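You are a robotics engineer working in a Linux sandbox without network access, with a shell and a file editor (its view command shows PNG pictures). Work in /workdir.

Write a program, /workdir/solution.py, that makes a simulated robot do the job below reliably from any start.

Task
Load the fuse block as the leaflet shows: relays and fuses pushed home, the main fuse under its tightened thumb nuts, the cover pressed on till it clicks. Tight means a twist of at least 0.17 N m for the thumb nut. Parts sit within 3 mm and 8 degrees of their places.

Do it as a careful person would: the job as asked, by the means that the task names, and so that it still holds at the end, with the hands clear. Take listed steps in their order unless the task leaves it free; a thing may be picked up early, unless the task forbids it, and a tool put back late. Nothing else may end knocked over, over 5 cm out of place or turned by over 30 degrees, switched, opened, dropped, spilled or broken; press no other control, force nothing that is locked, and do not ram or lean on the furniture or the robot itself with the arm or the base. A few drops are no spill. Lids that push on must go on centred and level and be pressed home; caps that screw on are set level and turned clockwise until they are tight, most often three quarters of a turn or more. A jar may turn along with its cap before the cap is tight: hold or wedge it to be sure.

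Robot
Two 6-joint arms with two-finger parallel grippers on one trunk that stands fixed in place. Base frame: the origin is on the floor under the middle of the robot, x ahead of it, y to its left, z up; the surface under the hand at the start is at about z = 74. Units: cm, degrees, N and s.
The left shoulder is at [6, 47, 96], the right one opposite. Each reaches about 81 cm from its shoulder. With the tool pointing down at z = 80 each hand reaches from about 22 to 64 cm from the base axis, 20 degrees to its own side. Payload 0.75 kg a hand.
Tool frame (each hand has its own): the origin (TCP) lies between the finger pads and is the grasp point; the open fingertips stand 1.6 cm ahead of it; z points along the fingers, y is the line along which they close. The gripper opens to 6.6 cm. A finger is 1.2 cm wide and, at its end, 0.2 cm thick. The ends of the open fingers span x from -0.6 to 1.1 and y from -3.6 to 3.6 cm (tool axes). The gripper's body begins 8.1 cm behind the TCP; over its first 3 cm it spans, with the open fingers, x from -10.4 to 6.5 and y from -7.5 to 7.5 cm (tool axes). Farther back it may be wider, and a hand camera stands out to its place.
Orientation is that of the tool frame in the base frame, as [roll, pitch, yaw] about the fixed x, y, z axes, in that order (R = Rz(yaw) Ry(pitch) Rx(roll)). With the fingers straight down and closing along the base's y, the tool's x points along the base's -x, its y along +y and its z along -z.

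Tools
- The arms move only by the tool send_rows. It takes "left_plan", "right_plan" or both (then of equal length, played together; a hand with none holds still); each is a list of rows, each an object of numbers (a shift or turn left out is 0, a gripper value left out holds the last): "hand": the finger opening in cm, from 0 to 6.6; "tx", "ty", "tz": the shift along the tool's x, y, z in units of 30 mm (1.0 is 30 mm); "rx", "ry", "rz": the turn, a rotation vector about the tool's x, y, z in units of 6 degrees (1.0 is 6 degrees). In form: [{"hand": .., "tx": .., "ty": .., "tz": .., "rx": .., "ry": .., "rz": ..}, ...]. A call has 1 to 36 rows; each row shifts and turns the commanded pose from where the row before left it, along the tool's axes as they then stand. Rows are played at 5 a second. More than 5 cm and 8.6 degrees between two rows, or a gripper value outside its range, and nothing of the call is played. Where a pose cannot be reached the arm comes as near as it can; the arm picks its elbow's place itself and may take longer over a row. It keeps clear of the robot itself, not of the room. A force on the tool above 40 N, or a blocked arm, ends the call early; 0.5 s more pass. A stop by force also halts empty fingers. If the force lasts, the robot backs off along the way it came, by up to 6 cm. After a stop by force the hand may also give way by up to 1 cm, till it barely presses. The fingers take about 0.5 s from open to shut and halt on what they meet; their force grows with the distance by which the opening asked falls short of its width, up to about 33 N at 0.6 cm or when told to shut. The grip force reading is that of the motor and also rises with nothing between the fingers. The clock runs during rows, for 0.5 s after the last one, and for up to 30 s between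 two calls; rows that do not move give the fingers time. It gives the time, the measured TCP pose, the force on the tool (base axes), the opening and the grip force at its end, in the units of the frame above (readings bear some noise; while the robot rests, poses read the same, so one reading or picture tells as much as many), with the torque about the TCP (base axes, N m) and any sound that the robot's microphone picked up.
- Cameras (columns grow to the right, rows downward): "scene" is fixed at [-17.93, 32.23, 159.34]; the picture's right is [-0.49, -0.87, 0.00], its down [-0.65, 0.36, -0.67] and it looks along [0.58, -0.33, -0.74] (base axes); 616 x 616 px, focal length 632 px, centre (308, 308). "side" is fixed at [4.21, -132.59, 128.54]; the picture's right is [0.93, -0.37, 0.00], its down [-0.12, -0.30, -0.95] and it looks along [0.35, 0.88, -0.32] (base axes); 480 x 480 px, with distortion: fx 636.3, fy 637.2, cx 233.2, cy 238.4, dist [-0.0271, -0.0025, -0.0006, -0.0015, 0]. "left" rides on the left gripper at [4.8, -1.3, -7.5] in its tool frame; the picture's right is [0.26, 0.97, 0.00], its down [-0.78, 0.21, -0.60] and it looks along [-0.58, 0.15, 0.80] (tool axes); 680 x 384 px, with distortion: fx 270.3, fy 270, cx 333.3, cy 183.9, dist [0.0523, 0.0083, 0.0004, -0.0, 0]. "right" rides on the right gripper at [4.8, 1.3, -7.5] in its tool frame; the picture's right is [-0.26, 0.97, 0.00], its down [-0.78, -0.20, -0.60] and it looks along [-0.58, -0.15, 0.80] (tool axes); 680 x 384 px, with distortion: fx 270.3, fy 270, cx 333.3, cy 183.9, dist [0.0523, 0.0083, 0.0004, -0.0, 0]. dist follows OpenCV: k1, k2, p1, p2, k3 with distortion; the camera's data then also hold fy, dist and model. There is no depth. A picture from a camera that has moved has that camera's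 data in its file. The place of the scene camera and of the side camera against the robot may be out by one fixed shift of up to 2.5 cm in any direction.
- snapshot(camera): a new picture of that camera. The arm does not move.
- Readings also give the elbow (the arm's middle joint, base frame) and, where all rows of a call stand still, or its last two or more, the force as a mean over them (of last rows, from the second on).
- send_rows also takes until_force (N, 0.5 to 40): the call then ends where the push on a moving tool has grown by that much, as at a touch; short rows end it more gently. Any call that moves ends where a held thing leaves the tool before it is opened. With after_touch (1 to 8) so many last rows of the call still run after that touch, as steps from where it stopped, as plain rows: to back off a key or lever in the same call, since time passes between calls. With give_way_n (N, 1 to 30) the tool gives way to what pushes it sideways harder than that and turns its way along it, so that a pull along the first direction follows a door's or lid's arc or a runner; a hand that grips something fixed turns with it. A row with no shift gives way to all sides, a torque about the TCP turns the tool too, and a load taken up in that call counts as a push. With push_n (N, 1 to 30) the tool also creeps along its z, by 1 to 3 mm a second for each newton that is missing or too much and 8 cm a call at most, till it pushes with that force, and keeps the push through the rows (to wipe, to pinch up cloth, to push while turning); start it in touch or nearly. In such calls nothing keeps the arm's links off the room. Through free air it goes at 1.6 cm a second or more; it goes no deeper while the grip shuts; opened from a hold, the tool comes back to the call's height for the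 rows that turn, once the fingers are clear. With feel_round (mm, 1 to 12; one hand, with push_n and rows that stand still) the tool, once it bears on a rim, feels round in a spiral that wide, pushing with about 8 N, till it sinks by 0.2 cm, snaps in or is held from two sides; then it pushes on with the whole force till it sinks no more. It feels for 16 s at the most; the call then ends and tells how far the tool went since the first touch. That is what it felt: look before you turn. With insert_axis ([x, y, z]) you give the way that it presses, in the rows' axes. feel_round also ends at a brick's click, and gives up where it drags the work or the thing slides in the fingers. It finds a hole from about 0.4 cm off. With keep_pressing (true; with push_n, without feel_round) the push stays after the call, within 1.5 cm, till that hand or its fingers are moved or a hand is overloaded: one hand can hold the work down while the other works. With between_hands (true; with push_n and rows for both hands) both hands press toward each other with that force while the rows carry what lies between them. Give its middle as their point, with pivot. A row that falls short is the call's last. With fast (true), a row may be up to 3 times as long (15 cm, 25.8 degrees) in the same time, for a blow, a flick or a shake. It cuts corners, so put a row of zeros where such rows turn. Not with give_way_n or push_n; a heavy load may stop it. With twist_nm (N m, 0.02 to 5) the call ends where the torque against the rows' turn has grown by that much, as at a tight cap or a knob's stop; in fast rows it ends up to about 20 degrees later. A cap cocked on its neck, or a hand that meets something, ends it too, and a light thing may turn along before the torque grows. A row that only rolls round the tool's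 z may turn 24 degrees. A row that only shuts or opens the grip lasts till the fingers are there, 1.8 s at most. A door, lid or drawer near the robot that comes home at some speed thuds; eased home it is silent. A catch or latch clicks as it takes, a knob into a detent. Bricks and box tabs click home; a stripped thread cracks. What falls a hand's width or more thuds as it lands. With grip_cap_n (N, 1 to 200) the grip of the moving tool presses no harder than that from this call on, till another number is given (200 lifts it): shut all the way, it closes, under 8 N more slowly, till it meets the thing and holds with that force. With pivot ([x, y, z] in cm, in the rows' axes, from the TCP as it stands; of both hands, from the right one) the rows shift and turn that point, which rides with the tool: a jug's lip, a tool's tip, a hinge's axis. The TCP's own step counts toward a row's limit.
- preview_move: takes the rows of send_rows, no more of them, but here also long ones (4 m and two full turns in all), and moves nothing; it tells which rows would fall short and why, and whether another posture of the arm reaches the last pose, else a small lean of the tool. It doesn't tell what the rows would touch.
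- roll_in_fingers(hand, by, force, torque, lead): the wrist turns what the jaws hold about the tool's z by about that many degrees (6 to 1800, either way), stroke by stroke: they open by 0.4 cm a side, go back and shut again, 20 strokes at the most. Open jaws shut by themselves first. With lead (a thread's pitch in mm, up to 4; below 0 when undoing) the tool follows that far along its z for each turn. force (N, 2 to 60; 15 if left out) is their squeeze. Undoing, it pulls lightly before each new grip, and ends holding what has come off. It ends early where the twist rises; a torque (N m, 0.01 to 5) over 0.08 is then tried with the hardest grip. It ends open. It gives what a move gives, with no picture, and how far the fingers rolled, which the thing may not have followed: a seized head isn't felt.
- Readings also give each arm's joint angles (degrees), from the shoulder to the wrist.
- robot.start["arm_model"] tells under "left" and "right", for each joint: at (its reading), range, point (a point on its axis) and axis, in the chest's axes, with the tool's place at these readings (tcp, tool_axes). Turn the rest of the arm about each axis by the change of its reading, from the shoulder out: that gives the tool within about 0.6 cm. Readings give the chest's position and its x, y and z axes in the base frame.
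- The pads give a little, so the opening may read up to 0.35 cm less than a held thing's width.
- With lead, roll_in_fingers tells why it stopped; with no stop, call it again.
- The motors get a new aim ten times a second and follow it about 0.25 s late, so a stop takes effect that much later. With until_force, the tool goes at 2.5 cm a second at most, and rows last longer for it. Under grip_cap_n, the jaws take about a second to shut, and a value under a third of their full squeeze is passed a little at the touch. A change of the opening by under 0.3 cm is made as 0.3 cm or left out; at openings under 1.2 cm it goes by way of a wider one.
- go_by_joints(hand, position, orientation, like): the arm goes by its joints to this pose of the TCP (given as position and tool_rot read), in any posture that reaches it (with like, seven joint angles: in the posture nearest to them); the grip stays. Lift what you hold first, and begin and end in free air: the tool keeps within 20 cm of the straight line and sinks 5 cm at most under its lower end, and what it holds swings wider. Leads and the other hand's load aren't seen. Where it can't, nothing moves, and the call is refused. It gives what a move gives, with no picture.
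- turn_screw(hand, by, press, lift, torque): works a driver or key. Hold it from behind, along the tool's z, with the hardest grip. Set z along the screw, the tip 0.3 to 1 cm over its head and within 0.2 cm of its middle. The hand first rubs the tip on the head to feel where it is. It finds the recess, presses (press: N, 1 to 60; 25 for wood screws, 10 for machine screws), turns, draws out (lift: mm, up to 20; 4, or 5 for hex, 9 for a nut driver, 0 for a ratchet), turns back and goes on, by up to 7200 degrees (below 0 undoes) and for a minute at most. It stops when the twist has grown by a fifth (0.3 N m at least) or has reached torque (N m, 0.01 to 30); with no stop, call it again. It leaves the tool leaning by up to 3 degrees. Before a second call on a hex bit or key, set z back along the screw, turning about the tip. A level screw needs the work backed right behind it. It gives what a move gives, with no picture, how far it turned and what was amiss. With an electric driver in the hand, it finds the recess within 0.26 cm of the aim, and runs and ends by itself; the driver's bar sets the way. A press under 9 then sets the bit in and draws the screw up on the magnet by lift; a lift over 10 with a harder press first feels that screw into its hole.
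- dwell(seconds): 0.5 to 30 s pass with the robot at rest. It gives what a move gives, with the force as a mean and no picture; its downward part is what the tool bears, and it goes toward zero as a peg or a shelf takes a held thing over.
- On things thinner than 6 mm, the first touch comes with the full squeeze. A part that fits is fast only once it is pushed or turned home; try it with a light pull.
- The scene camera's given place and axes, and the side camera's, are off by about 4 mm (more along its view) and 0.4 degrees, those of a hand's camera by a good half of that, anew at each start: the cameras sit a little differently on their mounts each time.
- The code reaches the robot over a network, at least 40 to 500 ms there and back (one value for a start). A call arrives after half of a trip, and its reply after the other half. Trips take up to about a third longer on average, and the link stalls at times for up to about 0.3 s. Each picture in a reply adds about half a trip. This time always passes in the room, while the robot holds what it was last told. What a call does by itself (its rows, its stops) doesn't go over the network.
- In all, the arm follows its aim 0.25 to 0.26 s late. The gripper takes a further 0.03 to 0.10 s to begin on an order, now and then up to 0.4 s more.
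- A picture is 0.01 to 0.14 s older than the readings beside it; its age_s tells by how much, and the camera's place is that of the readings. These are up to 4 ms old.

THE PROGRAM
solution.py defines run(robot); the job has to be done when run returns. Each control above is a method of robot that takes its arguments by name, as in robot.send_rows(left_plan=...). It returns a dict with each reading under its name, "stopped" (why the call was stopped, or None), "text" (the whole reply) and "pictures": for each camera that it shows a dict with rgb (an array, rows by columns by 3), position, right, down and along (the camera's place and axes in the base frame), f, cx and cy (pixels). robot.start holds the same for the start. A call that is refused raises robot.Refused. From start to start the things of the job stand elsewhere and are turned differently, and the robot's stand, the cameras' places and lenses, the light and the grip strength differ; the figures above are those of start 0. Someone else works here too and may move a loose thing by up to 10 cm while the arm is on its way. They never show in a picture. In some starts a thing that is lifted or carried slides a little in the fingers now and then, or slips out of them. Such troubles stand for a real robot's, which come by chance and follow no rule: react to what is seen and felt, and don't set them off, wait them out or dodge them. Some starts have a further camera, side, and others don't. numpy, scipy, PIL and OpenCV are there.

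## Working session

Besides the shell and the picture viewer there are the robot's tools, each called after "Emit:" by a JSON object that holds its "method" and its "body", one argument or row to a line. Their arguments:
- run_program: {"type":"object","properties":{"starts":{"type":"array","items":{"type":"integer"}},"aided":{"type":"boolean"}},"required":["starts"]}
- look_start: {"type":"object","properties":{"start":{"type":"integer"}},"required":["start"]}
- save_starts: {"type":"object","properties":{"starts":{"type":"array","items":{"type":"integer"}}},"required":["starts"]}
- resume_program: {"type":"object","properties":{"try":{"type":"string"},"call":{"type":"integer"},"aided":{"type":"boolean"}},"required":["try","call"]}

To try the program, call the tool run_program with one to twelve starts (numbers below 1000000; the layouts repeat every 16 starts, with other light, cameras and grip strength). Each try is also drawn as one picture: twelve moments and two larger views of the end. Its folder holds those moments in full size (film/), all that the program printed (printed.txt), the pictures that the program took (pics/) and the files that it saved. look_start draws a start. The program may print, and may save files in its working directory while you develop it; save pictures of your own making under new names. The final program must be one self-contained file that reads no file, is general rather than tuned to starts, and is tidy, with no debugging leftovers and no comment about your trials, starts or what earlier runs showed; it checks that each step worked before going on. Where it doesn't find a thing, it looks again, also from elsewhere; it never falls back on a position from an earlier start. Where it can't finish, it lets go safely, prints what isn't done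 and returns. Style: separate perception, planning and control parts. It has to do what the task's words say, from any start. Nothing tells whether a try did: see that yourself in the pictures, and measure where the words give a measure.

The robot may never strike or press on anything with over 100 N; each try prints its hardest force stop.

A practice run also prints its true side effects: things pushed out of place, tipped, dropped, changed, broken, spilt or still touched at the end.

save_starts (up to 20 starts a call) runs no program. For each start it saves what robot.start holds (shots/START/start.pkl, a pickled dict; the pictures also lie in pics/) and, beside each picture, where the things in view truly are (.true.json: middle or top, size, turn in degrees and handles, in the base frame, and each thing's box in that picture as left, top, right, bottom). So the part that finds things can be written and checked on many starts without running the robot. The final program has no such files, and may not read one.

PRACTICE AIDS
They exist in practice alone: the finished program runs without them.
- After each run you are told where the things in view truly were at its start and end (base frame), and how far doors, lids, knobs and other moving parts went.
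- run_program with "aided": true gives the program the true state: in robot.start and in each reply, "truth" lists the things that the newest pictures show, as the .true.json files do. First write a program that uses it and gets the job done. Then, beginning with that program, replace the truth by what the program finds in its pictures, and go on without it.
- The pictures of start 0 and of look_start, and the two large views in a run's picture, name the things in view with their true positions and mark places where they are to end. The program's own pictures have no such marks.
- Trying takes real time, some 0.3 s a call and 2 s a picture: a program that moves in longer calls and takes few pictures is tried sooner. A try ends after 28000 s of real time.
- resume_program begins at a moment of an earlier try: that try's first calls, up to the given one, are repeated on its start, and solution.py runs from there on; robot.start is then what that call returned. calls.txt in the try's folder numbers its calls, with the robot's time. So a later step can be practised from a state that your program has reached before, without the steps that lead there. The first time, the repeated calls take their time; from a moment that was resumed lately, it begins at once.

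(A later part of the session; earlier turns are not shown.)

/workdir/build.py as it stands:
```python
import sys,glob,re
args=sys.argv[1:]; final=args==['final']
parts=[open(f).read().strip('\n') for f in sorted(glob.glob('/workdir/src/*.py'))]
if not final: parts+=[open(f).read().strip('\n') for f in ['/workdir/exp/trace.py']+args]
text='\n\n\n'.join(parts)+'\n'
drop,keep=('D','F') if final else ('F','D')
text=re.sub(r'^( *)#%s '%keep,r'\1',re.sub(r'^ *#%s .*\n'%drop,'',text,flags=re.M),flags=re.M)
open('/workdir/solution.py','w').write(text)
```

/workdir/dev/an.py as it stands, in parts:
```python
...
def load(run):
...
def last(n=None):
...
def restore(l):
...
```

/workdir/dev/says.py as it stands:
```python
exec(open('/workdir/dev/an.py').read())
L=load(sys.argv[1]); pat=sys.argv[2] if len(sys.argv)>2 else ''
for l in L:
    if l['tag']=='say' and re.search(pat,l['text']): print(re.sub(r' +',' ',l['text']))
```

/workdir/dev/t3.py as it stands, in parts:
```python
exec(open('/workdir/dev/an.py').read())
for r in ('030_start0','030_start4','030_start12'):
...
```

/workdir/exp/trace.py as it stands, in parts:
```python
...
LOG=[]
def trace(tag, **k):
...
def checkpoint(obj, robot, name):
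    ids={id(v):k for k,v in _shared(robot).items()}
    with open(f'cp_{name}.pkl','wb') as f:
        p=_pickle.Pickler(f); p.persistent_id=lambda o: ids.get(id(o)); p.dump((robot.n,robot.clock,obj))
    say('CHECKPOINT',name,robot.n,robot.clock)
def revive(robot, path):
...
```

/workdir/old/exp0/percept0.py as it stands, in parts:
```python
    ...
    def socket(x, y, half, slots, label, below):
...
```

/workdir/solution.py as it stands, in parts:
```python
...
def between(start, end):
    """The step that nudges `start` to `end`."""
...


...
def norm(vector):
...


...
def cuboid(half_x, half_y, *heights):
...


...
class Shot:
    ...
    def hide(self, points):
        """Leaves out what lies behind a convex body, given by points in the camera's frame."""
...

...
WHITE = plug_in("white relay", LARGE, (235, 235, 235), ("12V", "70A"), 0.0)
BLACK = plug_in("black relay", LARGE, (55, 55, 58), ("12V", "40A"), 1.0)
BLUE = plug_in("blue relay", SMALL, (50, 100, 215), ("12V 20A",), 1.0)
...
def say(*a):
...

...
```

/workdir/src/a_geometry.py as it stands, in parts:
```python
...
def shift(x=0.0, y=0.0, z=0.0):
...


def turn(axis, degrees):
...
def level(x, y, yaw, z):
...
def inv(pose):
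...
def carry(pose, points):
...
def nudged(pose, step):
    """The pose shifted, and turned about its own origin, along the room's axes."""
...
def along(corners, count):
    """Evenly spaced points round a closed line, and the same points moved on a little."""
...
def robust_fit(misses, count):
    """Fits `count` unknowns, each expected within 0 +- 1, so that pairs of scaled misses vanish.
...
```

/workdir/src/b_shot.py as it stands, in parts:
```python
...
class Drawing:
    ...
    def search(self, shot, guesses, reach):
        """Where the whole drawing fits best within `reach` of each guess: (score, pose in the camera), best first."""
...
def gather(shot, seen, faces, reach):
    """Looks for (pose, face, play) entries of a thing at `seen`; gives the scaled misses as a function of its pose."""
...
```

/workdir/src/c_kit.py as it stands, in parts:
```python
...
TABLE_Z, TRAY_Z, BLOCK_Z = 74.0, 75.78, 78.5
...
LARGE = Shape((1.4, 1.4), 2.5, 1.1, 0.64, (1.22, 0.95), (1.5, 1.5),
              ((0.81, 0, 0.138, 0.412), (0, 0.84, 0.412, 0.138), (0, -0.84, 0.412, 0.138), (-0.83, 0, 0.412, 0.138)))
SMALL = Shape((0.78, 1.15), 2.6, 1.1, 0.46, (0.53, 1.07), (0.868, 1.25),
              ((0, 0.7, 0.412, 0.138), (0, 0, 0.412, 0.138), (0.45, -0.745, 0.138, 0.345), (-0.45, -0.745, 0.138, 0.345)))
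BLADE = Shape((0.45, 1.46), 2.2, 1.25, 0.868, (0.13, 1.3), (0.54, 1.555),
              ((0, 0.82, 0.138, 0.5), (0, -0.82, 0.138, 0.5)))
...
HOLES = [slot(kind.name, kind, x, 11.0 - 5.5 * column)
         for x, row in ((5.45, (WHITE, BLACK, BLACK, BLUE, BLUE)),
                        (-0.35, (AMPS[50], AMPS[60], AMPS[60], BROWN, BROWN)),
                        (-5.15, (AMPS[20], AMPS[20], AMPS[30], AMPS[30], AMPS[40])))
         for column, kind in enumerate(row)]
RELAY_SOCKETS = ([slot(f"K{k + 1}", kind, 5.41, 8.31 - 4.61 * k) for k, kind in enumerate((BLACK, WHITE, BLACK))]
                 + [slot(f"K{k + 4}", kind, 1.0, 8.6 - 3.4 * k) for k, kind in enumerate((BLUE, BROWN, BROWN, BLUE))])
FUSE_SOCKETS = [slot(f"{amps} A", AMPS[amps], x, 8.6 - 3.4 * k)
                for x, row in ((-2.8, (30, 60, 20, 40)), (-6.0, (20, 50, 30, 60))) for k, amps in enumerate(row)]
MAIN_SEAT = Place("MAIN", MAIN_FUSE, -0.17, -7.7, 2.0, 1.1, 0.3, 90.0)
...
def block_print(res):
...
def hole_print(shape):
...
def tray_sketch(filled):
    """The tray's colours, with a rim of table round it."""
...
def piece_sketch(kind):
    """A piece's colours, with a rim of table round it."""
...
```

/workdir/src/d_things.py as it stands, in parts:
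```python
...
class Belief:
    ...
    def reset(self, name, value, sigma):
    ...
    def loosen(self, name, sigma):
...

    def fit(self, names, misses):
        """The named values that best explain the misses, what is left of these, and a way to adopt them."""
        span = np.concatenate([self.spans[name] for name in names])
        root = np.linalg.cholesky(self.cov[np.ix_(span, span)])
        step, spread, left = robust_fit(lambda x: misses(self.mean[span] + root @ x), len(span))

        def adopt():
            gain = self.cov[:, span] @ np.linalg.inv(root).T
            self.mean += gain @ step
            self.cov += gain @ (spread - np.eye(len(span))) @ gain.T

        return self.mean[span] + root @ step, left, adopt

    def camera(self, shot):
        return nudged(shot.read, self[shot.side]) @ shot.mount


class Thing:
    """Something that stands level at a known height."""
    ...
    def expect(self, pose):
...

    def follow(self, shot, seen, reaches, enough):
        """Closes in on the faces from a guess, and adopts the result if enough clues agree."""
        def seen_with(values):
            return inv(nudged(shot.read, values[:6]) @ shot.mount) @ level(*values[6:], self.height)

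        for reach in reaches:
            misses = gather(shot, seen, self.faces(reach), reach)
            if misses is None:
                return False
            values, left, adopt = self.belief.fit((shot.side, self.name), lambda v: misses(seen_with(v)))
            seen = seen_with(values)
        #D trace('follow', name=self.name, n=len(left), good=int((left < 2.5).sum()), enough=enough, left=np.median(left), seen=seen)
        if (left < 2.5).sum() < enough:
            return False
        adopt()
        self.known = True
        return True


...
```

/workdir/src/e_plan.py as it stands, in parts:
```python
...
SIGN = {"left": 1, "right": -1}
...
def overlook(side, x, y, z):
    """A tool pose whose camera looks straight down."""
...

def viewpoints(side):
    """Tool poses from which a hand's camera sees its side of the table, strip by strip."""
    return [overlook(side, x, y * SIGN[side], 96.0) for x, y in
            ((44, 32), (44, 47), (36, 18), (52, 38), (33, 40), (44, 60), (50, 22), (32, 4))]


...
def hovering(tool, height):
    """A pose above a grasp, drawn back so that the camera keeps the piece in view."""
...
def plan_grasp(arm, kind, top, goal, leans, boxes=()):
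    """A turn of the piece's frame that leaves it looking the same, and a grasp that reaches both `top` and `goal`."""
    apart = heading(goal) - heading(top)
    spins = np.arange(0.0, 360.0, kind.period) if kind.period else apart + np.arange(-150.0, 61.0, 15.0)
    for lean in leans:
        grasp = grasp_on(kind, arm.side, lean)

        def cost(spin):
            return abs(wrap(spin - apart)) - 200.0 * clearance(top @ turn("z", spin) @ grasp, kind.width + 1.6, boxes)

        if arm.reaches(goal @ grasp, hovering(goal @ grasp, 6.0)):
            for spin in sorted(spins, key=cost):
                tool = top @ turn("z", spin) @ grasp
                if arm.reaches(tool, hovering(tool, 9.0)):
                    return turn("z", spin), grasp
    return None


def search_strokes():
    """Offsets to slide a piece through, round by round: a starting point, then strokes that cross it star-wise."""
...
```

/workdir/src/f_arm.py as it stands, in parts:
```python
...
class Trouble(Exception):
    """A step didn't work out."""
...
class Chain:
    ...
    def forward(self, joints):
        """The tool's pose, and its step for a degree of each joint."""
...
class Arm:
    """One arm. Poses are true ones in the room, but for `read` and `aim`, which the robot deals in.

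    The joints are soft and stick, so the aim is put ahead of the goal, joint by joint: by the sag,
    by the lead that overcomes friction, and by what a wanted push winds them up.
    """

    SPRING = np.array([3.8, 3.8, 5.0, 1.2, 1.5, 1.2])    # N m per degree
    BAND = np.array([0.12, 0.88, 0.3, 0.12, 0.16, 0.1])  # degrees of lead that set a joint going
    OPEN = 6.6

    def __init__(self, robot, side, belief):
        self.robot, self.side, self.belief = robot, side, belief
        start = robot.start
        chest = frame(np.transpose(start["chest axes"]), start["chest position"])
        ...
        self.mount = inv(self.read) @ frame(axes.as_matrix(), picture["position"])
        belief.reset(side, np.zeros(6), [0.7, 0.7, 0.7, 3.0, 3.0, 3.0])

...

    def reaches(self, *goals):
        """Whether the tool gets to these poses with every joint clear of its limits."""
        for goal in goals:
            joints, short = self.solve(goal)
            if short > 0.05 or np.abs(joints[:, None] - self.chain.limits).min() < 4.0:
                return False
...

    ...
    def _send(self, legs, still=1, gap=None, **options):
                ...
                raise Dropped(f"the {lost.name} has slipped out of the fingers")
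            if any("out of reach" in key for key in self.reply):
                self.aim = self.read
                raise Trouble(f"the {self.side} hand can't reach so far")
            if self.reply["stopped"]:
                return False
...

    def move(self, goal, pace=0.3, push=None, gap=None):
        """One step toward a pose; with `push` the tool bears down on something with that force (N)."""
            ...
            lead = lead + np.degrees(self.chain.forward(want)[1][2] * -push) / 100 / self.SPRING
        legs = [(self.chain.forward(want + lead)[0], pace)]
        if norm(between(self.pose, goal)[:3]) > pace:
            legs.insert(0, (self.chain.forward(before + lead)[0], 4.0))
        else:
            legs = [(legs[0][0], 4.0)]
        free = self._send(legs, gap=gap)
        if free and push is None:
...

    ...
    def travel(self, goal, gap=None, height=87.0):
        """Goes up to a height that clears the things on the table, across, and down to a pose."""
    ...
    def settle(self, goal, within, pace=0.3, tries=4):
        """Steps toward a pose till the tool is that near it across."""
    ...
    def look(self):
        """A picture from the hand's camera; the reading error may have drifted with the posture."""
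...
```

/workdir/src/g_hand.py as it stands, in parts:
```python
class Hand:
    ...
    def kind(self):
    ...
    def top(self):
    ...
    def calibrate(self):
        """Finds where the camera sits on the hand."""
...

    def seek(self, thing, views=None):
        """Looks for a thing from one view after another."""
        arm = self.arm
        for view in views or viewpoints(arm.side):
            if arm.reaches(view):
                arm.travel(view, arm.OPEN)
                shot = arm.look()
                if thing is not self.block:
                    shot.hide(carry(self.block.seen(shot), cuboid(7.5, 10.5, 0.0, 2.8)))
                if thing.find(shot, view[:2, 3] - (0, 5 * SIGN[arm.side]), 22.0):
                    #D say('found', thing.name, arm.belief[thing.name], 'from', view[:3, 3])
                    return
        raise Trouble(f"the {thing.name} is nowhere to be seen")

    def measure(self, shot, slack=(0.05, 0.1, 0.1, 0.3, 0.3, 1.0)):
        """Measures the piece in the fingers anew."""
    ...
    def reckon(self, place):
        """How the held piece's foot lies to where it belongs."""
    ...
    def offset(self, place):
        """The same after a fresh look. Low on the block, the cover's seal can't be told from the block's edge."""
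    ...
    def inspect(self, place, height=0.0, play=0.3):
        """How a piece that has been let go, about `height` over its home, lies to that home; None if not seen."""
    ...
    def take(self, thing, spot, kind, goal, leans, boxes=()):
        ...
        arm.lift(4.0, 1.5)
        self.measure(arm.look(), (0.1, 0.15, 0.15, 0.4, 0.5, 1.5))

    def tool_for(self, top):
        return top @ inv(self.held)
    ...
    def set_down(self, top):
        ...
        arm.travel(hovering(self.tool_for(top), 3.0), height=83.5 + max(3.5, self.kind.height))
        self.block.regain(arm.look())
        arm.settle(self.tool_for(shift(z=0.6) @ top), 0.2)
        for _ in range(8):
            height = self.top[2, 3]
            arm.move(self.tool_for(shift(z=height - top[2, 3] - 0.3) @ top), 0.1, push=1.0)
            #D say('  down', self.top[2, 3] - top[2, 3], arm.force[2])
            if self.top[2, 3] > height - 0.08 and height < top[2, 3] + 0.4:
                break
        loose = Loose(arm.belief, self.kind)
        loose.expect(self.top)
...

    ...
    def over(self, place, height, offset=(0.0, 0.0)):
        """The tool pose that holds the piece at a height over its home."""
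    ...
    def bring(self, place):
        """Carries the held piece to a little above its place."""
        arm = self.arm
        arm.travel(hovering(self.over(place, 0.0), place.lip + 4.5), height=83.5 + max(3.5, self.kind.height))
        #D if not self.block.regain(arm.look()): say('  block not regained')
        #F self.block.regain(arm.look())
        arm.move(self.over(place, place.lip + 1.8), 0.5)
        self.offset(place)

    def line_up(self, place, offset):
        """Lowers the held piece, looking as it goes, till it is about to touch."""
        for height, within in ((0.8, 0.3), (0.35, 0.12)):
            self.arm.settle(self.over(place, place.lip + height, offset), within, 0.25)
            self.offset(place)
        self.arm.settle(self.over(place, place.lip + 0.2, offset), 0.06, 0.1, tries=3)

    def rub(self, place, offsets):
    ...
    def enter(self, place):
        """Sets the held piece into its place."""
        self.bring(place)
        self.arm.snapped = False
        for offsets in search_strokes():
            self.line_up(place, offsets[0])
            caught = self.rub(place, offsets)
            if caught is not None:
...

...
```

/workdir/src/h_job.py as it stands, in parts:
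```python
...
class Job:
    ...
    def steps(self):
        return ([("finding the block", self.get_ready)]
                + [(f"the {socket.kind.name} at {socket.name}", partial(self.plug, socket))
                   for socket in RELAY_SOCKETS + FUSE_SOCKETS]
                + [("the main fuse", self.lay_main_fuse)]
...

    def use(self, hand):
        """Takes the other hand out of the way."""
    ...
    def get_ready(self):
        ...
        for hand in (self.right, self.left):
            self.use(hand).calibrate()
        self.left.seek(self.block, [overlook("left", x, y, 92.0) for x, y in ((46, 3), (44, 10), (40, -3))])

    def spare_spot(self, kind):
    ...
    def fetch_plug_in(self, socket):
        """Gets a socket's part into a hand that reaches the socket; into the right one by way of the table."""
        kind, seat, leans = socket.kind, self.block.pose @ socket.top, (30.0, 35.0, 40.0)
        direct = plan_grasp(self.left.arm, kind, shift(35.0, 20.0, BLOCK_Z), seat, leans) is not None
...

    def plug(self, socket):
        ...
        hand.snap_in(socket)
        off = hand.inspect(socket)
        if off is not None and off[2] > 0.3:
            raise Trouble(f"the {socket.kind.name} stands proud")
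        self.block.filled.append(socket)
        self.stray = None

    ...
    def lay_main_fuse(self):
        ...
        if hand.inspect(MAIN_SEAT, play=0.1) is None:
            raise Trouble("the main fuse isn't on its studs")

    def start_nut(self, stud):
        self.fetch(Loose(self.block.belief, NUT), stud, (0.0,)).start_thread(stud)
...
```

View /tmp/a.png

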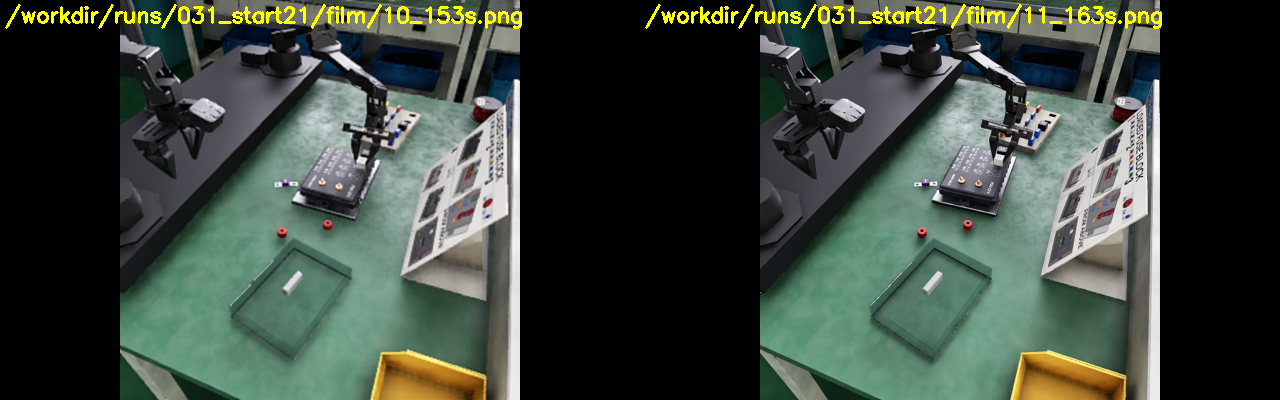

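```bash
cd /workdir && mkdir -p old/v8 && cp src/*.py old/v8/ && python3 - <<'E'
import re
p='src/d_things.py'; s=open(p).read()
old=s[s.index('    def fit(self, names, misses):'):s.index('    def camera(self, shot):')]
new='''    def fit(self, names, misses):
        """The named values that best explain the misses, how well they do, and a way to adopt them.

        The measure is the number of clues that agree, less a penalty for values far from those expected.
        """
        span = np.concatenate([self.spans[name] for name in names])
        root = np.linalg.cholesky(self.cov[np.ix_(span, span)])
        step, spread, left = robust_fit(lambda x: misses(self.mean[span] + root @ x), len(span))

        def adopt():
            gain = self.cov[:, span] @ np.linalg.inv(root).T
            self.mean += gain @ step
            self.cov += gain @ (spread - np.eye(len(span))) @ gain.T

        #D self.last = (int((left < 2.5).sum()), len(left), round(float(step @ step), 1))
        return self.mean[span] + root @ step, (left < 2.5).sum() - 0.25 * max(0.0, step @ step - 9.0), adopt

'''
s=s.replace(old,new)
old=s[s.index('    def follow(self, shot, seen, reaches, enough):'):]
new='''    def _fit(self, shot, seen, reaches):
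        """Closes in on the faces from a guess; gives the support for the result and a way to adopt it."""
        def seen_with(values):
            return inv(nudged(shot.read, values[:6]) @ shot.mount) @ level(*values[6:], self.height)

        for reach in reaches:
            misses = gather(shot, seen, self.faces(reach), reach)
            if misses is None:
                return -np.inf, None
            values, support, adopt = self.belief.fit((shot.side, self.name), lambda v: misses(seen_with(v)))
            seen = seen_with(values)
        #D trace('follow', name=self.name, good=self.belief.last[0], n=self.belief.last[1], cost=self.belief.last[2], seen=seen)
        return support, adopt

    def follow(self, shot, guesses, reaches, enough):
        """Adopts the best of some guesses at its pose in the camera, if there is enough support for it."""
        support, adopt = max((self._fit(shot, guess, reaches) for guess in guesses), key=lambda entry: entry[0])
        if support < enough:
            return False
        adopt()
        self.known = True
        return True

    def discover(self, shot, guesses, reaches, enough):
        """The same, regardless of where the thing stood before."""
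        def support(pose):
            self.expect(pose)
            return self._fit(shot, self.seen(shot), reaches)[0]

        if not guesses:
            return False
        self.expect(max([self.belief.camera(shot) @ guess for guess in guesses], key=support))
        return self.follow(shot, [self.seen(shot)], reaches, enough)


class Block(Thing):
    REACHES = (0.5, 0.25, 0.12)

    def __init__(self, belief):
        super().__init__(belief, "block", BLOCK_Z)
        self.print, self.coarse = block_print(0.04), block_print(0.1)
        self.filled = []

    def faces(self, reach):
        return [(np.eye(4), self.print, 0.0)] + [(place.top, place.kind.close_up[0 if reach > 0.2 else -1][0], 0.1)
                                                 for place in self.filled]

    def _candidates(self, shot, pose, reach, swing):
        seen = inv(self.belief.camera(shot)) @ pose
        guesses = [seen @ level(0, 0, yaw, lift) for yaw in range(-swing, swing + 1, 3) for lift in (-0.8, 0.0, 0.8)]
        return [guess for _, guess in self.coarse.search(shot, guesses, reach)[:4]]

    def sight(self, shot):
        """Refines the estimate from a picture in which the block should be about where it was expected."""
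        return self.follow(shot, [self.seen(shot)], (0.4, 0.12), 6) or self.regain(shot)

    def regain(self, shot):
        """Finds the block again after a long move. The sockets repeat, so each guess is also tried a socket along."""
        rough = self._candidates(shot, self.pose, 3.0, 6)
        aside = [guess @ shift(y=way * PITCH) for guess in rough[:1] for way in (1, -1)]
        return self.follow(shot, [self.seen(shot)] + rough + aside, self.REACHES, 10)

    def find(self, shot, middle, reach):
        return self.discover(shot, self._candidates(shot, shift(*middle, BLOCK_Z), reach, 21), self.REACHES, 25)


class Tray(Thing):
    def __init__(self, belief):
        super().__init__(belief, "tray", TRAY_Z)
        self.filled = list(HOLES)
        self.holes = {shape: hole_print(shape) for shape in (LARGE, SMALL, BLADE)}

    def faces(self, reach):
        return [(hole.top, hole.kind.passes[0][0], 0.04) if hole in self.filled else
                (shift(hole.x, hole.y), self.holes[hole.kind.shape], 0.03) for hole in HOLES]

    def track(self, shot):
        return self.follow(shot, [self.seen(shot)], (0.4, 0.12), 2)

    def find(self, shot, middle, reach):
        camera = self.belief.camera(shot)
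        guesses = [inv(camera) @ level(*middle, yaw, TRAY_Z + 0.8) for yaw in range(-80, 81, 4)]
        rough = tray_sketch(self.filled).search(shot, guesses, reach)[:3]
        return self.discover(shot, [guess @ shift(z=-0.8) for _, guess in rough], (1.3, 0.5, 0.15), 4)


class Loose(Thing):
    """A piece that stands on the table."""

    def __init__(self, belief, kind):
        super().__init__(belief, kind.name, TABLE_Z + kind.height)
        self.kind, self.sketch = kind, piece_sketch(kind)
        self.reaches, self.enough = [reach for _, reach in kind.passes], 0.5 * len(kind.passes[-1][0])

    def faces(self, reach):
        return [(np.eye(4), next(face for face, within in self.kind.passes if within <= reach), 0.0)]

    def track(self, shot):
        return self.follow(shot, [self.seen(shot)], self.reaches, self.enough)

    def find(self, shot, middle, reach):
        """The sketch has no lettering, so a plug-in part is also tried a quarter turn on, and so forth."""
        camera, half = self.belief.camera(shot), min(self.kind.period, 180) / 2
        guesses = [inv(camera) @ level(*middle, yaw, self.height) for yaw in np.arange(-half, half + 1, 10)]
        rough = [guess for score, guess in self.sketch.search(shot, guesses, reach)[:4] if score > 0.68]
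        turned = [guess @ turn("z", spin) for guess in rough for spin in ((0, 90, 180, 270) if self.kind.shape else (0,))]
        return self.discover(shot, turned, self.reaches, self.enough)
'''
s=s.replace(old,new)
open(p,'w').write(s)
p='src/c_kit.py'; s=open(p).read()
s=s.replace('''RELAY_SOCKETS = (''','''PITCH = 3.4  # from one small socket to the next
RELAY_SOCKETS = (''').replace('8.6 - 3.4 * k','8.6 - PITCH * k')
open(p,'w').write(s)
E
cat > dev/blk.py <<'E'
exec(open('/workdir/dev/an.py').read())
# usage: blk.py run pattern   -- replays the block's regain/sight on logged looks
ORDER=RELAY_SOCKETS+FUSE_SOCKETS+[MAIN_SEAT]
for run in sys.argv[2:]:
    L=load(run); n=0; B=Block(None); print(run)
    lk=[i for i,l in enumerate(L) if l['tag']=='look']
    for i,l in enumerate(L):
        if l['tag']=='say' and l['text'].startswith('CHECKPOINT'): n=min(16,21-int(l['text'].split()[1]))
        if l['tag']!='look' or not re.fullmatch(sys.argv[1],l['side'][0]+l['where'][-2]): continue
        b,shot=restore(l); B.belief=b; B.filled=ORDER[:n]; LOG.clear(); t=time.time()
        before=B.seen(shot)
        ok=(B.sight if l['where'][-2] in('offset','inspect') else B.regain)(shot)
        nxt=L[lk[min(lk.index(i)+1,len(lk)-1)]]; b2,_=restore(nxt); B2=Block.__new__(Block); Thing.__init__(B2,b2,'block',BLOCK_Z)
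        tcp=inv(shot.mount)[:3,3]
        at=lambda seen: carry(inv(seen),tcp)
        print(i,n,l['side'][0],l['where'][-2],ok,'moved',at(B.seen(shot))-at(before),'vs log',at(B.seen(shot))-at(B2.seen(shot)),' '.join(f"{f['good']}/{f['cost']:.0f}" for f in LOG if f['tag']=='follow'),f'{time.time()-t:.1f}s')
E
python3 dev/blk.py 'rbring|rclose_in' 031_start19 031_start29 031_start28 | grep -v False | head -30; python3 dev/blk.py '.bring|.set_down|.spare_spot' 031_start17 031_start20
```

```text
031_start19
310 2 r close_in True moved [-0.25  0.10  0.02] vs log [-0.00  3.40  0.00] 17/1 15/10 15/10 15/10 15/10 14/37 17/1 0.6s
344 2 r bring True moved [ 0.06  3.46  0.02] vs log [ 0.01  3.41 -0.01] 28/0 28/0 28/0 28/0 28/0 30/55 51/60 0.9s
627 2 r bring True moved [ 0.00  0.01  0.01] vs log [ 0.00  0.00  0.00] 27/0 27/0 27/0 27/0 27/0 27/0 0/0 0.9s
898 2 r bring True moved [-0.01  0.01  0.02] vs log [ 0.00  0.00  0.00] 26/1 26/1 26/1 26/1 26/1 0/50 0.9s
1002 2 r bring True moved [-0.01  0.02  0.02] vs log [-0.00  0.00  0.00] 26/1 26/1 26/1 26/1 26/1 0/0 27/1 0.9s
031_start29
309 2 r close_in True moved [ 0.65 -0.43  0.32] vs log [ 0.00 -0.00  0.02] 18/1 18/1 18/1 18/1 18/1 16/13 11/8 0.6s
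344 2 r bring True moved [-0.33  0.21  0.28] vs log [-0.01  3.39  0.03] 60/8 38/54 60/8 60/8 60/8 29/212 60/8 1.0s
564 2 r bring True moved [-0.07  0.01 -0.01] vs log [ 0.00 -0.00 -0.00] 31/5 31/5 31/5 31/5 31/5 30/5 1.0s
730 2 r bring True moved [-0.12  0.00 -0.03] vs log [ 0.00 -0.00  0.00] 29/9 29/9 29/9 29/9 29/9 17/8 0.9s
1083 2 r bring True moved [-0.06 -0.03 -0.03] vs log [ 0.00 -0.00  0.00] 28/2 28/2 28/2 28/2 28/2 0/0 0/1716 0.9s
1513 2 r bring True moved [-0.00  0.02 -0.01] vs log [-0.00 -0.00 -0.00] 30/2 29/2 29/2 29/2 29/2 29/2 30/2 1.0s
031_start28
306 2 r close_in True moved [-0.01 -0.17  0.01] vs log [-0.01 -0.17  0.01] 18/0 18/0 18/0 18/0 18/0 16/11 12/9 0.6s
031_start17
68 0 l bring True moved [ 0.06 -0.20  0.16] vs log [ 0.00  0.00 -0.00] 56/0 56/0 56/0 39/18 56/0 34/22 39/18 0.9s
162 1 l bring True moved [-0.10 -0.00  0.13] vs log [-0.00  0.00 -0.00] 50/1 50/1 50/1 50/1 50/1 13/17 24/16 0.9s
225 2 l spare_spot True moved [-0.03  0.29 -0.25] vs log [ 0.01  0.06 -0.05] 59/1 59/1 59/1 59/1 59/1 33/29 39/38 1.0s
261 2 l set_down False moved [ 0.00  0.00  0.00] vs log [ 0.00  0.00  0.00] 4/0 4/0 4/0 4/17 4/0 4/18 4/17 0.4s
322 2 r bring True moved [ 0.06 -0.12  0.00] vs log [-0.00  0.00  0.00] 60/0 60/0 60/0 60/0 60/0 38/62 29/52 1.0s
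420 3 l bring True moved [-0.04 -0.06  0.08] vs log [-0.00  0.01 -0.01] 54/0 54/0 54/0 54/0 35/13 31/14 35/13 0.9s
522 4 l bring True moved [-0.09  0.02  0.08] vs log [-0.01  0.01  0.00] 56/0 56/0 56/0 56/0 56/0 17/34 31/36 0.9s
616 5 l bring True moved [-0.07 -0.04  0.10] vs log [-0.01  0.00  0.01] 49/0 49/0 49/0 49/0 49/0 13/40 23/39 0.9s
708 6 l bring True moved [-0.09  0.03  0.12] vs log [-0.01  0.00  0.00] 40/0 40/0 40/0 5/5 40/0 20/34 17/33 0.8s
810 7 l bring True moved [-0.10 -0.03  0.02] vs log [ 0.00  0.01 -0.01] 49/0 49/0 49/0 49/0 49/0 33/21 29/20 0.9s
904 8 l bring True moved [-0.02 -0.05  0.10] vs log [-0.01  0.01 -0.01] 46/1 46/1 46/1 46/1 46/1 22/19 33/19 0.9s
988 9 l bring True moved [-0.03  0.00  0.18] vs log [ 0.01  0.00 -0.00] 46/1 46/1 46/1 46/1 46/1 11/14 21/15 0.9s
1078 10 l bring True moved [-0.07 -0.05  0.12] vs log [-0.00 -0.00 -0.00] 37/1 37/1 37/1 5/13 37/1 14/31 11/31 0.9s
1178 11 l bring True moved [-0.01 -0.11  0.04] vs log [ 0.00 -0.01  0.00] 45/0 45/0 23/16 45/0 45/0 30/19 23/16 0.9s
1272 12 l bring True moved [-0.03 -0.01  0.09] vs log [ 0.00  0.00 -0.00] 55/1 55/1 55/1 54/1 55/1 23/16 31/16 1.0s
1356 13 l bring True moved [-0.04 -0.01  0.06] vs log [-0.00  0.00 -0.00] 56/1 56/1 56/1 56/1 56/1 14/28 24/27 1.0s
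1457 14 l bring True moved [-0.07 -0.01  0.14] vs log [ 0.00  0.00 -0.00] 41/1 41/1 12/6 41/1 41/1 10/18 7/17 0.9s
1580 15 r bring True moved [ 0.46  0.13 -0.26] vs log [ 0.46  0.13 -0.26] 30/6 30/6 30/6 30/6 15/18 23/20 0.8s
1743 16 r bring True moved [ 0.15 -0.09 -0.17] vs log [ 0.15 -0.09 -0.17] 22/1 22/1 22/1 22/1 4/34 1/56 5/55 0.8s
2499 16 r bring True moved [ 0.04  0.15 -0.16] vs log [ 0.00  0.00  0.00] 42/1 42/1 42/1 42/1 42/1 7/16 15/18 0.9s
2836 16 r bring True moved [ 0.12  0.08 -0.03] vs log [-0.03 -0.01 -0.01] 37/0 37/0 37/0 1/8 37/0 21/10 18/11 1.1s
031_start20
66 0 l bring True moved [-0.05  0.31  0.22] vs log [-0.00  0.00 -0.00] 49/1 49/1 49/1 49/1 49/1 32/19 35/26 0.9s
163 1 l bring True moved [ 0.04 -0.04  0.29] vs log [-0.00 -0.00 -0.00] 48/1 48/1 48/1 48/1 24/18 11/18 24/18 0.9s
230 2 l spare_spot True moved [-0.02 -0.24 -0.01] vs log [ 0.01  0.05 -0.03] 54/1 54/1 54/1 54/1 54/1 23/36 34/27 0.9s
266 2 l set_down False moved [ 0.00  0.00  0.00] vs log [ 0.00  0.00  0.00] 3/1 3/1 3/1 3/1 3/1 3/18 3/19 0.4s
334 2 r bring True moved [-0.27  0.26  0.30] vs log [-0.00  0.00  0.00] 57/4 57/4 57/4 57/4 37/50 37/50 27/67 1.0s
444 3 l bring True moved [ 0.13  0.08  0.17] vs log [-0.00  0.00 -0.01] 49/1 49/1 49/1 49/1 49/1 31/15 32/16 0.9s
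538 4 l bring True moved [-0.01 -0.11  0.21] vs log [-0.01  0.01 -0.01] 53/1 53/1 53/1 31/48 31/48 17/54 31/48 0.9s
630 5 l bring True moved [-0.02 -0.09  0.21] vs log [-0.01  0.01  0.00] 47/1 47/1 47/1 47/1 47/1 12/61 23/52 0.9s
726 6 l bring True moved [-0.08 -0.03  0.20] vs log [-0.00  0.00  0.00] 39/1 39/1 39/1 6/10 39/1 19/47 16/43 0.8s
822 7 l bring True moved [ 0.11  0.12  0.21] vs log [ 0.00 -0.00 -0.00] 40/1 40/1 40/1 40/1 40/1 28/25 25/28 0.9s
908 8 l bring True moved [-0.02 -0.03  0.26] vs log [-0.01  0.02 -0.01] 43/1 43/1 43/1 43/1 28/23 21/24 28/23 0.9s
998 9 l bring True moved [-0.02  0.07  0.34] vs log [ 0.01  0.00 -0.00] 41/1 41/1 41/1 41/1 41/1 13/16 22/16 0.8s
1090 10 l bring True moved [-0.06 -0.06  0.24] vs log [ 0.00  0.00 -0.00] 35/1 35/1 35/1 35/1 13/1 13/46 9/38 0.8s
1182 11 l bring True moved [ 0.08  0.14  0.18] vs log [ 0.00 -0.01  0.01] 42/1 42/1 42/1 42/1 42/1 27/19 23/22 0.9s
1278 12 l bring True moved [-0.01 -0.02  0.27] vs log [-0.01  0.01 -0.01] 43/1 43/1 43/1 43/1 43/1 21/18 26/17 0.9s
1376 13 l bring True moved [ 0.04 -0.06  0.23] vs log [ 0.00  0.00 -0.00] 51/1 51/1 51/1 51/1 51/1 13/38 24/34 0.9s
1470 14 l bring True moved [-0.04 -0.01  0.31] vs log [ 0.00  0.01 -0.00] 37/1 37/1 37/1 37/1 6/1 9/24 12/19 0.8s
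1582 15 r bring True moved [-0.13  0.10 -0.26] vs log [-0.13  0.10 -0.26] 29/4 29/4 29/4 2/12 15/25 23/27 0.7s
1696 16 r bring True moved [-0.18 -0.01 -0.24] vs log [-0.18 -0.01 -0.24] 15/1 15/1 15/1 15/1 5/20 0.6s
2290 16 r bring True moved [ 0.01  0.29 -0.18] vs log [ 0.00  0.00 -0.00] 43/4 43/4 42/4 43/4 43/4 0/0 0.8s
2670 16 r bring True moved [ 0.14  0.14  0.18] vs log [ 0.14  0.14  0.18] 36/3 36/3 36/3 18/13 18/13 18/13 16/15 1.0s
```

```bash
cd /workdir && python3 - <<'E'
exec(open('/workdir/dev/an.py').read())
for run in ['031_start17','031_start20','031_start21','031_start28','030_start0','030_start4','030_start12']:
    L=load(run)
    S=np.array([l['sag'] for l in L if l['tag']=='send'])
    z=[float(re.findall(r'-?\d+\.\d+',l['text'])[2]) for l in L if l['tag']=='say' and 'line_up' in l['text']]
    zi=[float(re.findall(r'-?\d+\.\d+',l['text'])[2]) for l in L if l['tag']=='say' and re.search(r'inspect (K|\d+ A).*\[',l['text'])]
    print(run,'sag',S.min(0),S.max(0),'lineup max',np.sort(z)[-3:],'insp',np.array([min(zi,default=0),max(zi,default=0)]),'stops',[(l['where'][-3],l['stopped'][:60]) for l in L if l['tag']=='send' and l['stopped']])
E
python3 dev/says.py 031_start17 | sed -n '/CHECKPOINT 6/,$p' | grep -v 'unseen\|rub' | cut -c1-170 | awk 'NR<30 || /stroke/ && NR%3==0 || /CHECK|pull|snap|press/' | head -90
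```

```text
031_start17 sag [-0.66 -3.05 -3.60 -0.60 -1.86 -2.72] [ 0.28  0.81  2.66  1.81  1.96  0.55] lineup max [ 2.03  2.13  2.32] insp [-0.05  0.11] stops []
031_start20 sag [-0.21 -2.49 -1.78 -1.00 -0.83 -0.78] [ 0.67  0.63  0.62  0.63  0.62  1.28] lineup max [ 2.12  2.13  2.34] insp [-0.05  0.12] stops [('start_thread', 'stopped in row 4 (right hand): the force on the tool passed ')]
031_start21 sag [-0.24 -2.49 -0.95 -0.07 -0.98 -0.63] [ 0.19  0.00  1.34  0.40  0.32  0.26] lineup max [ 1.60  1.67  1.69] insp [ 0.03  0.03] stops [('<genexpr>', 'stopped in row 7 (left hand): the force on the tool passed i'), ('<genexpr>', 'stopped in row 11 (left hand): the force on the tool passed '), ('<genexpr>', 'stopped in row 9 (left hand): the force on the tool passed i')]
031_start28 sag [-0.26 -1.52 -1.45 -0.14 -0.44 -0.48] [ 0.19  0.18 -0.23  0.64  0.66  0.64] lineup max [ 1.51  1.77  1.86] insp [ 0.04  0.12] stops []
030_start0 sag [-0.27 -1.56 -2.52 -0.42 -0.32 -0.76] [ 0.17 -0.06 -0.05  0.31  1.04  0.26] lineup max [ 1.83  1.86  2.12] insp [ 0  0] stops []
030_start4 sag [-0.21 -5.67 -1.18 -0.15 -1.49 -0.15] [ 0.42  0.00  0.40  0.33  0.55  0.83] lineup max [ 1.85  1.87  2.07] insp [ 0  0] stops [('settle', 'stopped in row 6 (right hand): the held thing left the tool;')]
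030_start12 sag [-0.11 -1.29 -0.86 -0.33 -0.02 -0.17] [ 0.06 -0.48 -0.20  0.28  0.25  0.49] lineup max [] insp [ 0  0] stops []
CHECKPOINT 6 614 878.90
found cover [ 49.41 -46.97 23.41] from [ 44.00 -32.00 96.00]
found main fuse [ 51.94 -22.73 -60.34] from [ 44.00 -32.00 96.00]
LOST main fuse
found main fuse [ 41.84 -21.36 -58.77] from [ 44.00 -32.00 96.00]
take main fuse gap 1.80 off [-0.04 -0.06 0.03 -0.11 -0.41 0.00] lean 0.00
 block not regained
 bring [-0.15 -0.20 2.84 0.10 0.01 -0.05] F 2.30 
 line_up [-0.14 -0.05 1.66 0.00 0.30 0.00] F 4.20 
 line_up [-0.01 -0.02 1.33 -0.10 0.20 0.08] F 4.40 
 pull 0.88 -6.50
 line_up [ 0.22 0.13 1.85 0.20 0.21 0.27] F -5.40 
 line_up [-0.01 0.09 1.39 0.10 0.02 0.31] F -5.00 
 enter [-0.04 0.20 -0.08 0.20 -0.18 -0.09] F -0.80 
 inspect MAIN [-0.00 -0.08 -0.19 0.00 -0.00 1.08]
CHECKPOINT 5 675 988.50
found thumb nut [ 32.07 -15.25 0.36] from [ 44.00 -32.00 96.00]
take thumb nut gap 2.36 off [-0.02 0.00 0.03 0.21 -0.17 0.91] lean 0.00
 block not regained
 bring [ 0.03 -0.05 2.51 0.47 -0.14 0.35] F 1.00 
 line_up [ 0.01 -0.12 1.95 -0.11 0.03 -0.15] F -1.10 
 line_up [ 0.05 0.03 1.13 -0.27 -0.01 -0.05] F 2.70 
 pull 0.86 -6.30
 line_up [-0.18 0.20 1.66 0.10 -0.03 0.25] F -6.30 
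 line_up [-0.11 0.05 1.38 -0.24 0.25 0.25] F 3.50 
 pull 0.92 -7.50
 line_up [-0.09 -0.36 1.66 0.08 0.17 -0.05] F -3.50 
 line_up [ 0.05 -0.13 1.18 0.04 -0.19 -0.15] F -2.90 
 pull 0.86 -7.80
 pull 0.83 -7.50
 pull 0.85 -6.60
 pull 1.06 -7.40
 pull 0.03 -20.60
CHECKPOINT 4 797 1199.20
 stroke 2.35 [ 0.06 0.04 -0.04] gap 2.36 [ 0.03 0.01 0.04] lag [-0.20 -0.30 -0.40] 
 stroke 2.35 [ 0.00 0.09 0.07] gap 2.36 [ 0.02 0.09 0.00] lag [-0.30 -0.40 -0.50] 
 stroke 2.35 [ 0.03 -0.04 0.11] gap 2.36 [ 0.06 0.06 0.09] lag [-0.30 -0.40 -0.20] 
 stroke 2.35 [ 0.11 -0.02 0.10] gap 2.36 [ 0.05 0.09 0.10] lag [-0.60 -0.70 -0.70] 
 stroke 2.35 [-0.06 0.01 -0.00] gap 2.33 [ 0.02 -0.02 0.02 0.08 0.08 0.02 0.06 0.08] lag [-0.50 -0.80 -0.60 -0.40 -0.40 -0.80 -0.40 -0.20] 
 stroke 2.35 [ 0.04 0.11 0.03] gap 2.31 [ 0.05 0.02 0.05 0.07 0.02 0.22] lag [-0.30 -0.20 -0.50 -0.60 -0.50 0.50] 
CHECKPOINT 3 973 1519.70
 pull 0.04 -22.90
CHECKPOINT 2 1022 1596.80
 stroke 2.35 [-0.06 0.02 -0.07] gap 2.35 [ 0.04 0.09 0.08] lag [-0.20 -0.50 -0.50] 
 stroke 2.35 [ 0.03 -0.07 -0.07] gap 2.35 [ 0.02 0.06 0.03] lag [-0.80 -0.70 -0.80] 
 stroke 2.35 [ 0.05 0.02 0.01] gap 2.33 [ 0.02 0.09 0.07] lag [-0.90 -1.00 -1.00] 
 stroke 2.35 [-0.05 -0.09 0.06] gap 2.31 [ 0.06 0.10 0.12] lag [-0.90 -1.00 -0.90] 
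 stroke 2.35 [ 0.03 0.09 0.05] gap 2.31 [-0.01 0.04 0.01 0.02 0.01 0.09 0.06 0.05] lag [-1.50 -1.10 -1.20 -1.30 -1.50 -1.40 -1.50 -1.30] 
 stroke 2.35 [-0.05 0.06 -0.09] gap 2.31 [ 0.10 0.03 0.04 0.08 0.20] lag [-1.10 -1.30 -1.20 -1.10 -0.10] 
CHECKPOINT 1 1188 1899.80
 press [ 0.13 0.12 0.13 0.49 0.03 -0.24] F 11.60 
 press [ 0.07 0.06 0.01 0.41 0.38 0.02] F 20.80 heard: snap
 snapped True
CHECKPOINT 0 1227 1955.60
```

```bash
cd /workdir && python3 - <<'E'
def sub(p,*pairs):
    s=open(p).read()
    for a,b in zip(pairs[::2],pairs[1::2]):
        assert s.count(a)==1,(p,a,s.count(a))
        s=s.replace(a,b)
    open(p,'w').write(s)
sub('src/f_arm.py',
'''    OPEN = 6.6
''','''    ERROR = np.repeat([0.7, 3.0], 3)                     # how far the true pose may be from the one that is read
    OPEN = 6.6
''',
'belief.reset(side, np.zeros(6), [0.7, 0.7, 0.7, 3.0, 3.0, 3.0])','belief.reset(side, np.zeros(6), self.ERROR)',
'''    def reaches(self, *goals):
        """Whether the tool gets to these poses with every joint clear of its limits."""''',
'''    def reaches(self, *goals, margin=4.0):
        """Whether the tool gets to these poses with every joint so many degrees clear of its limits."""''',
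'.min() < 4.0:','.min() < margin:',
'''            if any("out of reach" in key for key in self.reply):
                self.aim = self.read
                raise Trouble(f"the {self.side} hand can't reach so far")
''','''            #D if any("out of reach" in key for key in self.reply): say('  OUT OF REACH', [k for k in self.reply if 'out of reach' in k][0][-90:])
            #D if self.reply['stopped']: say('  STOP', self.reply['stopped'][:80])
''',
'''        legs = [(self.chain.forward(want + lead)[0], pace)]
        if norm(between(self.pose, goal)[:3]) > pace:
            legs.insert(0, (self.chain.forward(before + lead)[0], 4.0))
        else:
            legs = [(legs[0][0], 4.0)]
''','''        first, last = (self.chain.forward(np.clip(joints + lead, *(self.chain.limits + (0.3, -0.3)).T))[0]
                       for joints in (before, want))
        legs = [(first, 4.0), (last, pace)] if norm(between(self.pose, goal)[:3]) > pace else [(last, 4.0)]
''')
sub('src/e_plan.py',
'''        if arm.reaches(goal @ grasp, hovering(goal @ grasp, 6.0)):''','''        if arm.reaches(goal @ grasp, margin=6.0) and arm.reaches(hovering(goal @ grasp, 6.0)):''',
'''def viewpoints(side):''','''def block_views(side):
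    return [overlook(side, x, y * SIGN[side], 92.0) for x, y in ((46, 3), (44, 10), (40, -3))]


def viewpoints(side):''')
sub('src/g_hand.py',
'''    def seek(self, thing, views=None):
        """Looks for a thing from one view after another."""
        arm = self.arm
        for view in views or viewpoints(arm.side):
            if arm.reaches(view):
                arm.travel(view, arm.OPEN)
                shot = arm.look()
                if thing is not self.block:
                    shot.hide(carry(self.block.seen(shot), cuboid(7.5, 10.5, 0.0, 2.8)))
                if thing.find(shot, view[:2, 3] - (0, 5 * SIGN[arm.side]), 22.0):
                    #D say('found', thing.name, arm.belief[thing.name], 'from', view[:3, 3])
                    return
        raise Trouble(f"the {thing.name} is nowhere to be seen")
''','''    def tour(self, views):
        """Takes a picture from one view after another; gives each with the point that it looks down on."""
        for view in views:
            if self.arm.reaches(view):
                self.arm.travel(view, None if self.kind else self.arm.OPEN)
                yield self.arm.look(), view[:2, 3] - (0, 5 * SIGN[self.arm.side])

    def survey(self):
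        """Finds the block from above, and with it how far the arm's readings are off."""
        block = self.block
        if block.known:
            self.arm.belief.loosen(self.arm.side, self.arm.ERROR)
        if not any(block.known and block.regain(shot, 25) or block.find(shot, middle, 22.0)
                   for shot, middle in self.tour(block_views(self.arm.side))):
            raise Trouble("the block is nowhere to be seen")
        #D say('survey', self.arm.side, self.arm.belief['block'], self.arm.belief[self.arm.side])

    def seek(self, thing):
        """Looks for a thing on this arm's side of the table."""
        for shot, middle in self.tour(viewpoints(self.arm.side)):
            shot.hide(carry(self.block.seen(shot), cuboid(7.5, 10.5, 0.0, 2.8)))
            if thing.find(shot, middle, 22.0):
                #D say('found', thing.name, self.arm.belief[thing.name], 'from', middle)
                return
        raise Trouble(f"the {thing.name} is nowhere to be seen")
''',
'''        self.measure(arm.look(), (0.1, 0.15, 0.15, 0.4, 0.5, 1.5))
''','''        self.measure(arm.look(), (0.1, 0.15, 0.15, 0.4, 0.5, 1.5))
        arm.snapped = False
''',
'''        self.block.regain(arm.look())
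        arm.settle(self.tool_for(shift(z=0.6) @ top), 0.2)
        for _ in range(8):
            height = self.top[2, 3]
            arm.move(self.tool_for(shift(z=height - top[2, 3] - 0.3) @ top), 0.1, push=1.0)
            #D say('  down', self.top[2, 3] - top[2, 3], arm.force[2])
            if self.top[2, 3] > height - 0.08 and height < top[2, 3] + 0.4:
                break
''','''        arm.settle(self.tool_for(shift(z=0.8) @ top), 0.2)
        heights = [self.top[2, 3]]
        while len(heights) < 3 or heights[-3] - heights[-1] > 0.1:
            arm.move(self.tool_for(shift(z=heights[-1] - top[2, 3] - 0.3) @ top), 0.1, push=1.0)
            heights.append(self.top[2, 3])
            #D say('  down', self.top[2, 3] - top[2, 3], arm.force[2])
        arm.move(arm.pose, push=0.0)
''',
'''        arm.travel(hovering(self.over(place, 0.0), place.lip + 4.5), height=83.5 + max(3.5, self.kind.height))
        #D if not self.block.regain(arm.look()): say('  block not regained')
        #F self.block.regain(arm.look())
''','''        for again in (True, False):
            arm.travel(hovering(self.over(place, 0.0), place.lip + 4.5), height=83.5 + max(3.5, self.kind.height))
            if self.block.regain(arm.look()):
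                break
            #D say('  block not regained')
            if again:
                self.survey()
''',
'''        """Lowers the held piece, looking as it goes, till it is about to touch."""
        for height, within in ((0.8, 0.3), (0.35, 0.12)):
            self.arm.settle(self.over(place, place.lip + height, offset), within, 0.25)
            self.offset(place)
        self.arm.settle(self.over(place, place.lip + 0.2, offset), 0.06, 0.1, tries=3)
''','''        """Lowers the held piece, looking as it goes, till it is about to touch; tells whether the way was free."""
        for height, within in ((0.8, 0.3), (0.35, 0.12)):
            self.arm.settle(self.over(place, place.lip + height, offset), within, 0.25, tries=3)
            if self.offset(place)[2] > place.lip + height + 1.0:
                #D say('  BLOCKED')
                return False
        self.arm.settle(self.over(place, place.lip + 0.2, offset), 0.06, 0.1, tries=3)
        return True
''',
'''        """Sets the held piece into its place."""
        self.bring(place)
        self.arm.snapped = False
        for offsets in search_strokes():
            self.line_up(place, offsets[0])
''','''        """Sets the held piece into its place, unless it is in there already."""
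        if (np.abs(self.reckon(place)[:3]) < (0.5, 0.5, place.entered)).all():
            return
        self.bring(place)
        for offsets in search_strokes():
            if not self.line_up(place, offsets[0]):
                self.survey()
                self.bring(place)
                continue
''')
sub('src/d_things.py',
'def regain(self, shot):','def regain(self, shot, enough=10):',
'rough + aside, self.REACHES, 10)','rough + aside, self.REACHES, enough)')
sub('src/h_job.py',
'''(f"the {socket.kind.name} at {socket.name}", partial(self.plug, socket))
                   for socket in''','''(f"socket {socket.name}", partial(self.plug, socket)) for socket in''',
'''            self.use(hand).calibrate()
        self.left.seek(self.block, [overlook("left", x, y, 92.0) for x, y in ((46, 3), (44, 10), (40, -3))])
''','''            self.use(hand).calibrate()
            hand.survey()
''',
'(30.0, 35.0, 40.0)','(30.0, 33.0, 36.0, 39.0, 42.0)',
'''        off = hand.inspect(socket)
        if off is not None and off[2] > 0.3:
            raise Trouble(f"the {socket.kind.name} stands proud")
''','''        #D hand.inspect(socket)
''',
'''            raise Trouble("the main fuse isn't on its studs")
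''','''            raise Trouble("the main fuse isn't on its studs")
        self.block.filled.append(MAIN_SEAT)
''')
E
python3 build.py && python3 -c "import ast;ast.parse(open('solution.py').read())" && cat > dev/loo.py <<'E'
exec(open('/workdir/dev/an.py').read())
# replays Loose.find on the right hand's close_in looks at the staged relay
for run in sys.argv[1:]:
    L=load(run)
    l=[l for l in L if l['tag']=='look' and l['side']=='right' and l['where'][-2]=='close_in'][0]
    b,shot=restore(l); B=Block(b); B.filled=RELAY_SOCKETS[:2]; B.regain(shot)
    t=Loose(b,BLACK); LOG.clear(); was=b['black relay'].copy(); t0=time.time()
    print(run,t.find(shot,was[:2],3.0),was,b['black relay'],[f['good'] for f in LOG if f['tag']=='follow'],round(time.time()-t0,1))
E
python3 dev/loo.py 031_start{17,19,20,28,29}; python3 dev/blk.py '.offset|.inspect' 031_start17 | awk '$2>=15' | cut -c1-120 | awk 'NR%4==0'
```

```text
031_start17 True [32.13 -0.17 -0.04] [32.26 -0.36  0.41] [6, 2, 6, 2, 2, 6, 2, 6, 6] 0.3
031_start19 True [32.05 -0.06  0.17] [32.31 -0.19  0.57] [6, 2, 2, 6, 6, 2, 2, 6, 6] 0.3
031_start20 True [32.05 -0.07  0.36] [31.95 -0.11  0.28] [6, 2, 6, 2, 2, 6, 2, 6, 6] 0.3
031_start28 True [32.11 -0.24  0.29] [32.31 -0.02  0.87] [6, 3, 6, 3, 3, 6, 6, 2, 6] 0.3
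031_start29 True [31.99 -0.03 -0.29] [32.00 -0.09 -0.18] [6, 2, 2, 6, 6, 2, 2, 6, 6] 0.3
1646 15 r offset True moved [ 0.42  0.11 -0.20] vs log [ 0.42  0.11 -0.20] 14/4 0.1s
1752 16 r offset True moved [ 0.12 -0.12 -0.19] vs log [ 0.12 -0.12 -0.19] 17/2 0.1s
1829 16 r offset True moved [ 0.10 -0.09 -0.20] vs log [ 0.10 -0.09 -0.20] 14/1 0.1s
1920 16 r offset True moved [ 0.08 -0.10 -0.20] vs log [ 0.08 -0.10 -0.20] 17/1 0.1s
2018 16 r offset True moved [ 0.05 -0.08 -0.23] vs log [ 0.05 -0.08 -0.23] 18/1 0.1s
2105 16 r inspect True moved [ 0.10  0.02  0.09] vs log [ 0.05 -0.03 -0.03] 21/10 0.1s
2169 16 r inspect True moved [ 0.01 -0.02 -0.09] vs log [ 0.01 -0.02 -0.09] 15/3 0.1s
2244 16 r inspect True moved [ 0.01 -0.03 -0.10] vs log [ 0.01 -0.03 -0.10] 15/2 0.1s
2320 16 r inspect True moved [-0.02 -0.01  0.01] vs log [-0.02 -0.01  0.01] 14/1 0.1s
2412 16 r inspect True moved [-0.03 -0.01  0.01] vs log [ 0.00 -0.00 -0.00] 15/0 0.1s
2530 16 r offset True moved [ 0.00  0.01  0.01] vs log [ 0.00 -0.00  0.00] 27/0 0.1s
2587 16 r inspect True moved [-0.01 -0.02 -0.01] vs log [ 0.00 -0.00 -0.00] 27/2 0.1s
2635 16 r inspect True moved [-0.01  0.02  0.01] vs log [ 0.00  0.00  0.00] 37/3 0.1s
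2689 16 r inspect True moved [ 0.01  0.01  0.00] vs log [ 0.00 -0.00 -0.00] 22/1 0.1s
2749 16 r inspect True moved [ 0.04  0.02  0.01] vs log [ 0.00 -0.00 -0.00] 32/7 0.1s
2854 16 r offset True moved [-0.01 -0.01 -0.01] vs log [-0.01  0.00 -0.00] 32/0 0.1s
```

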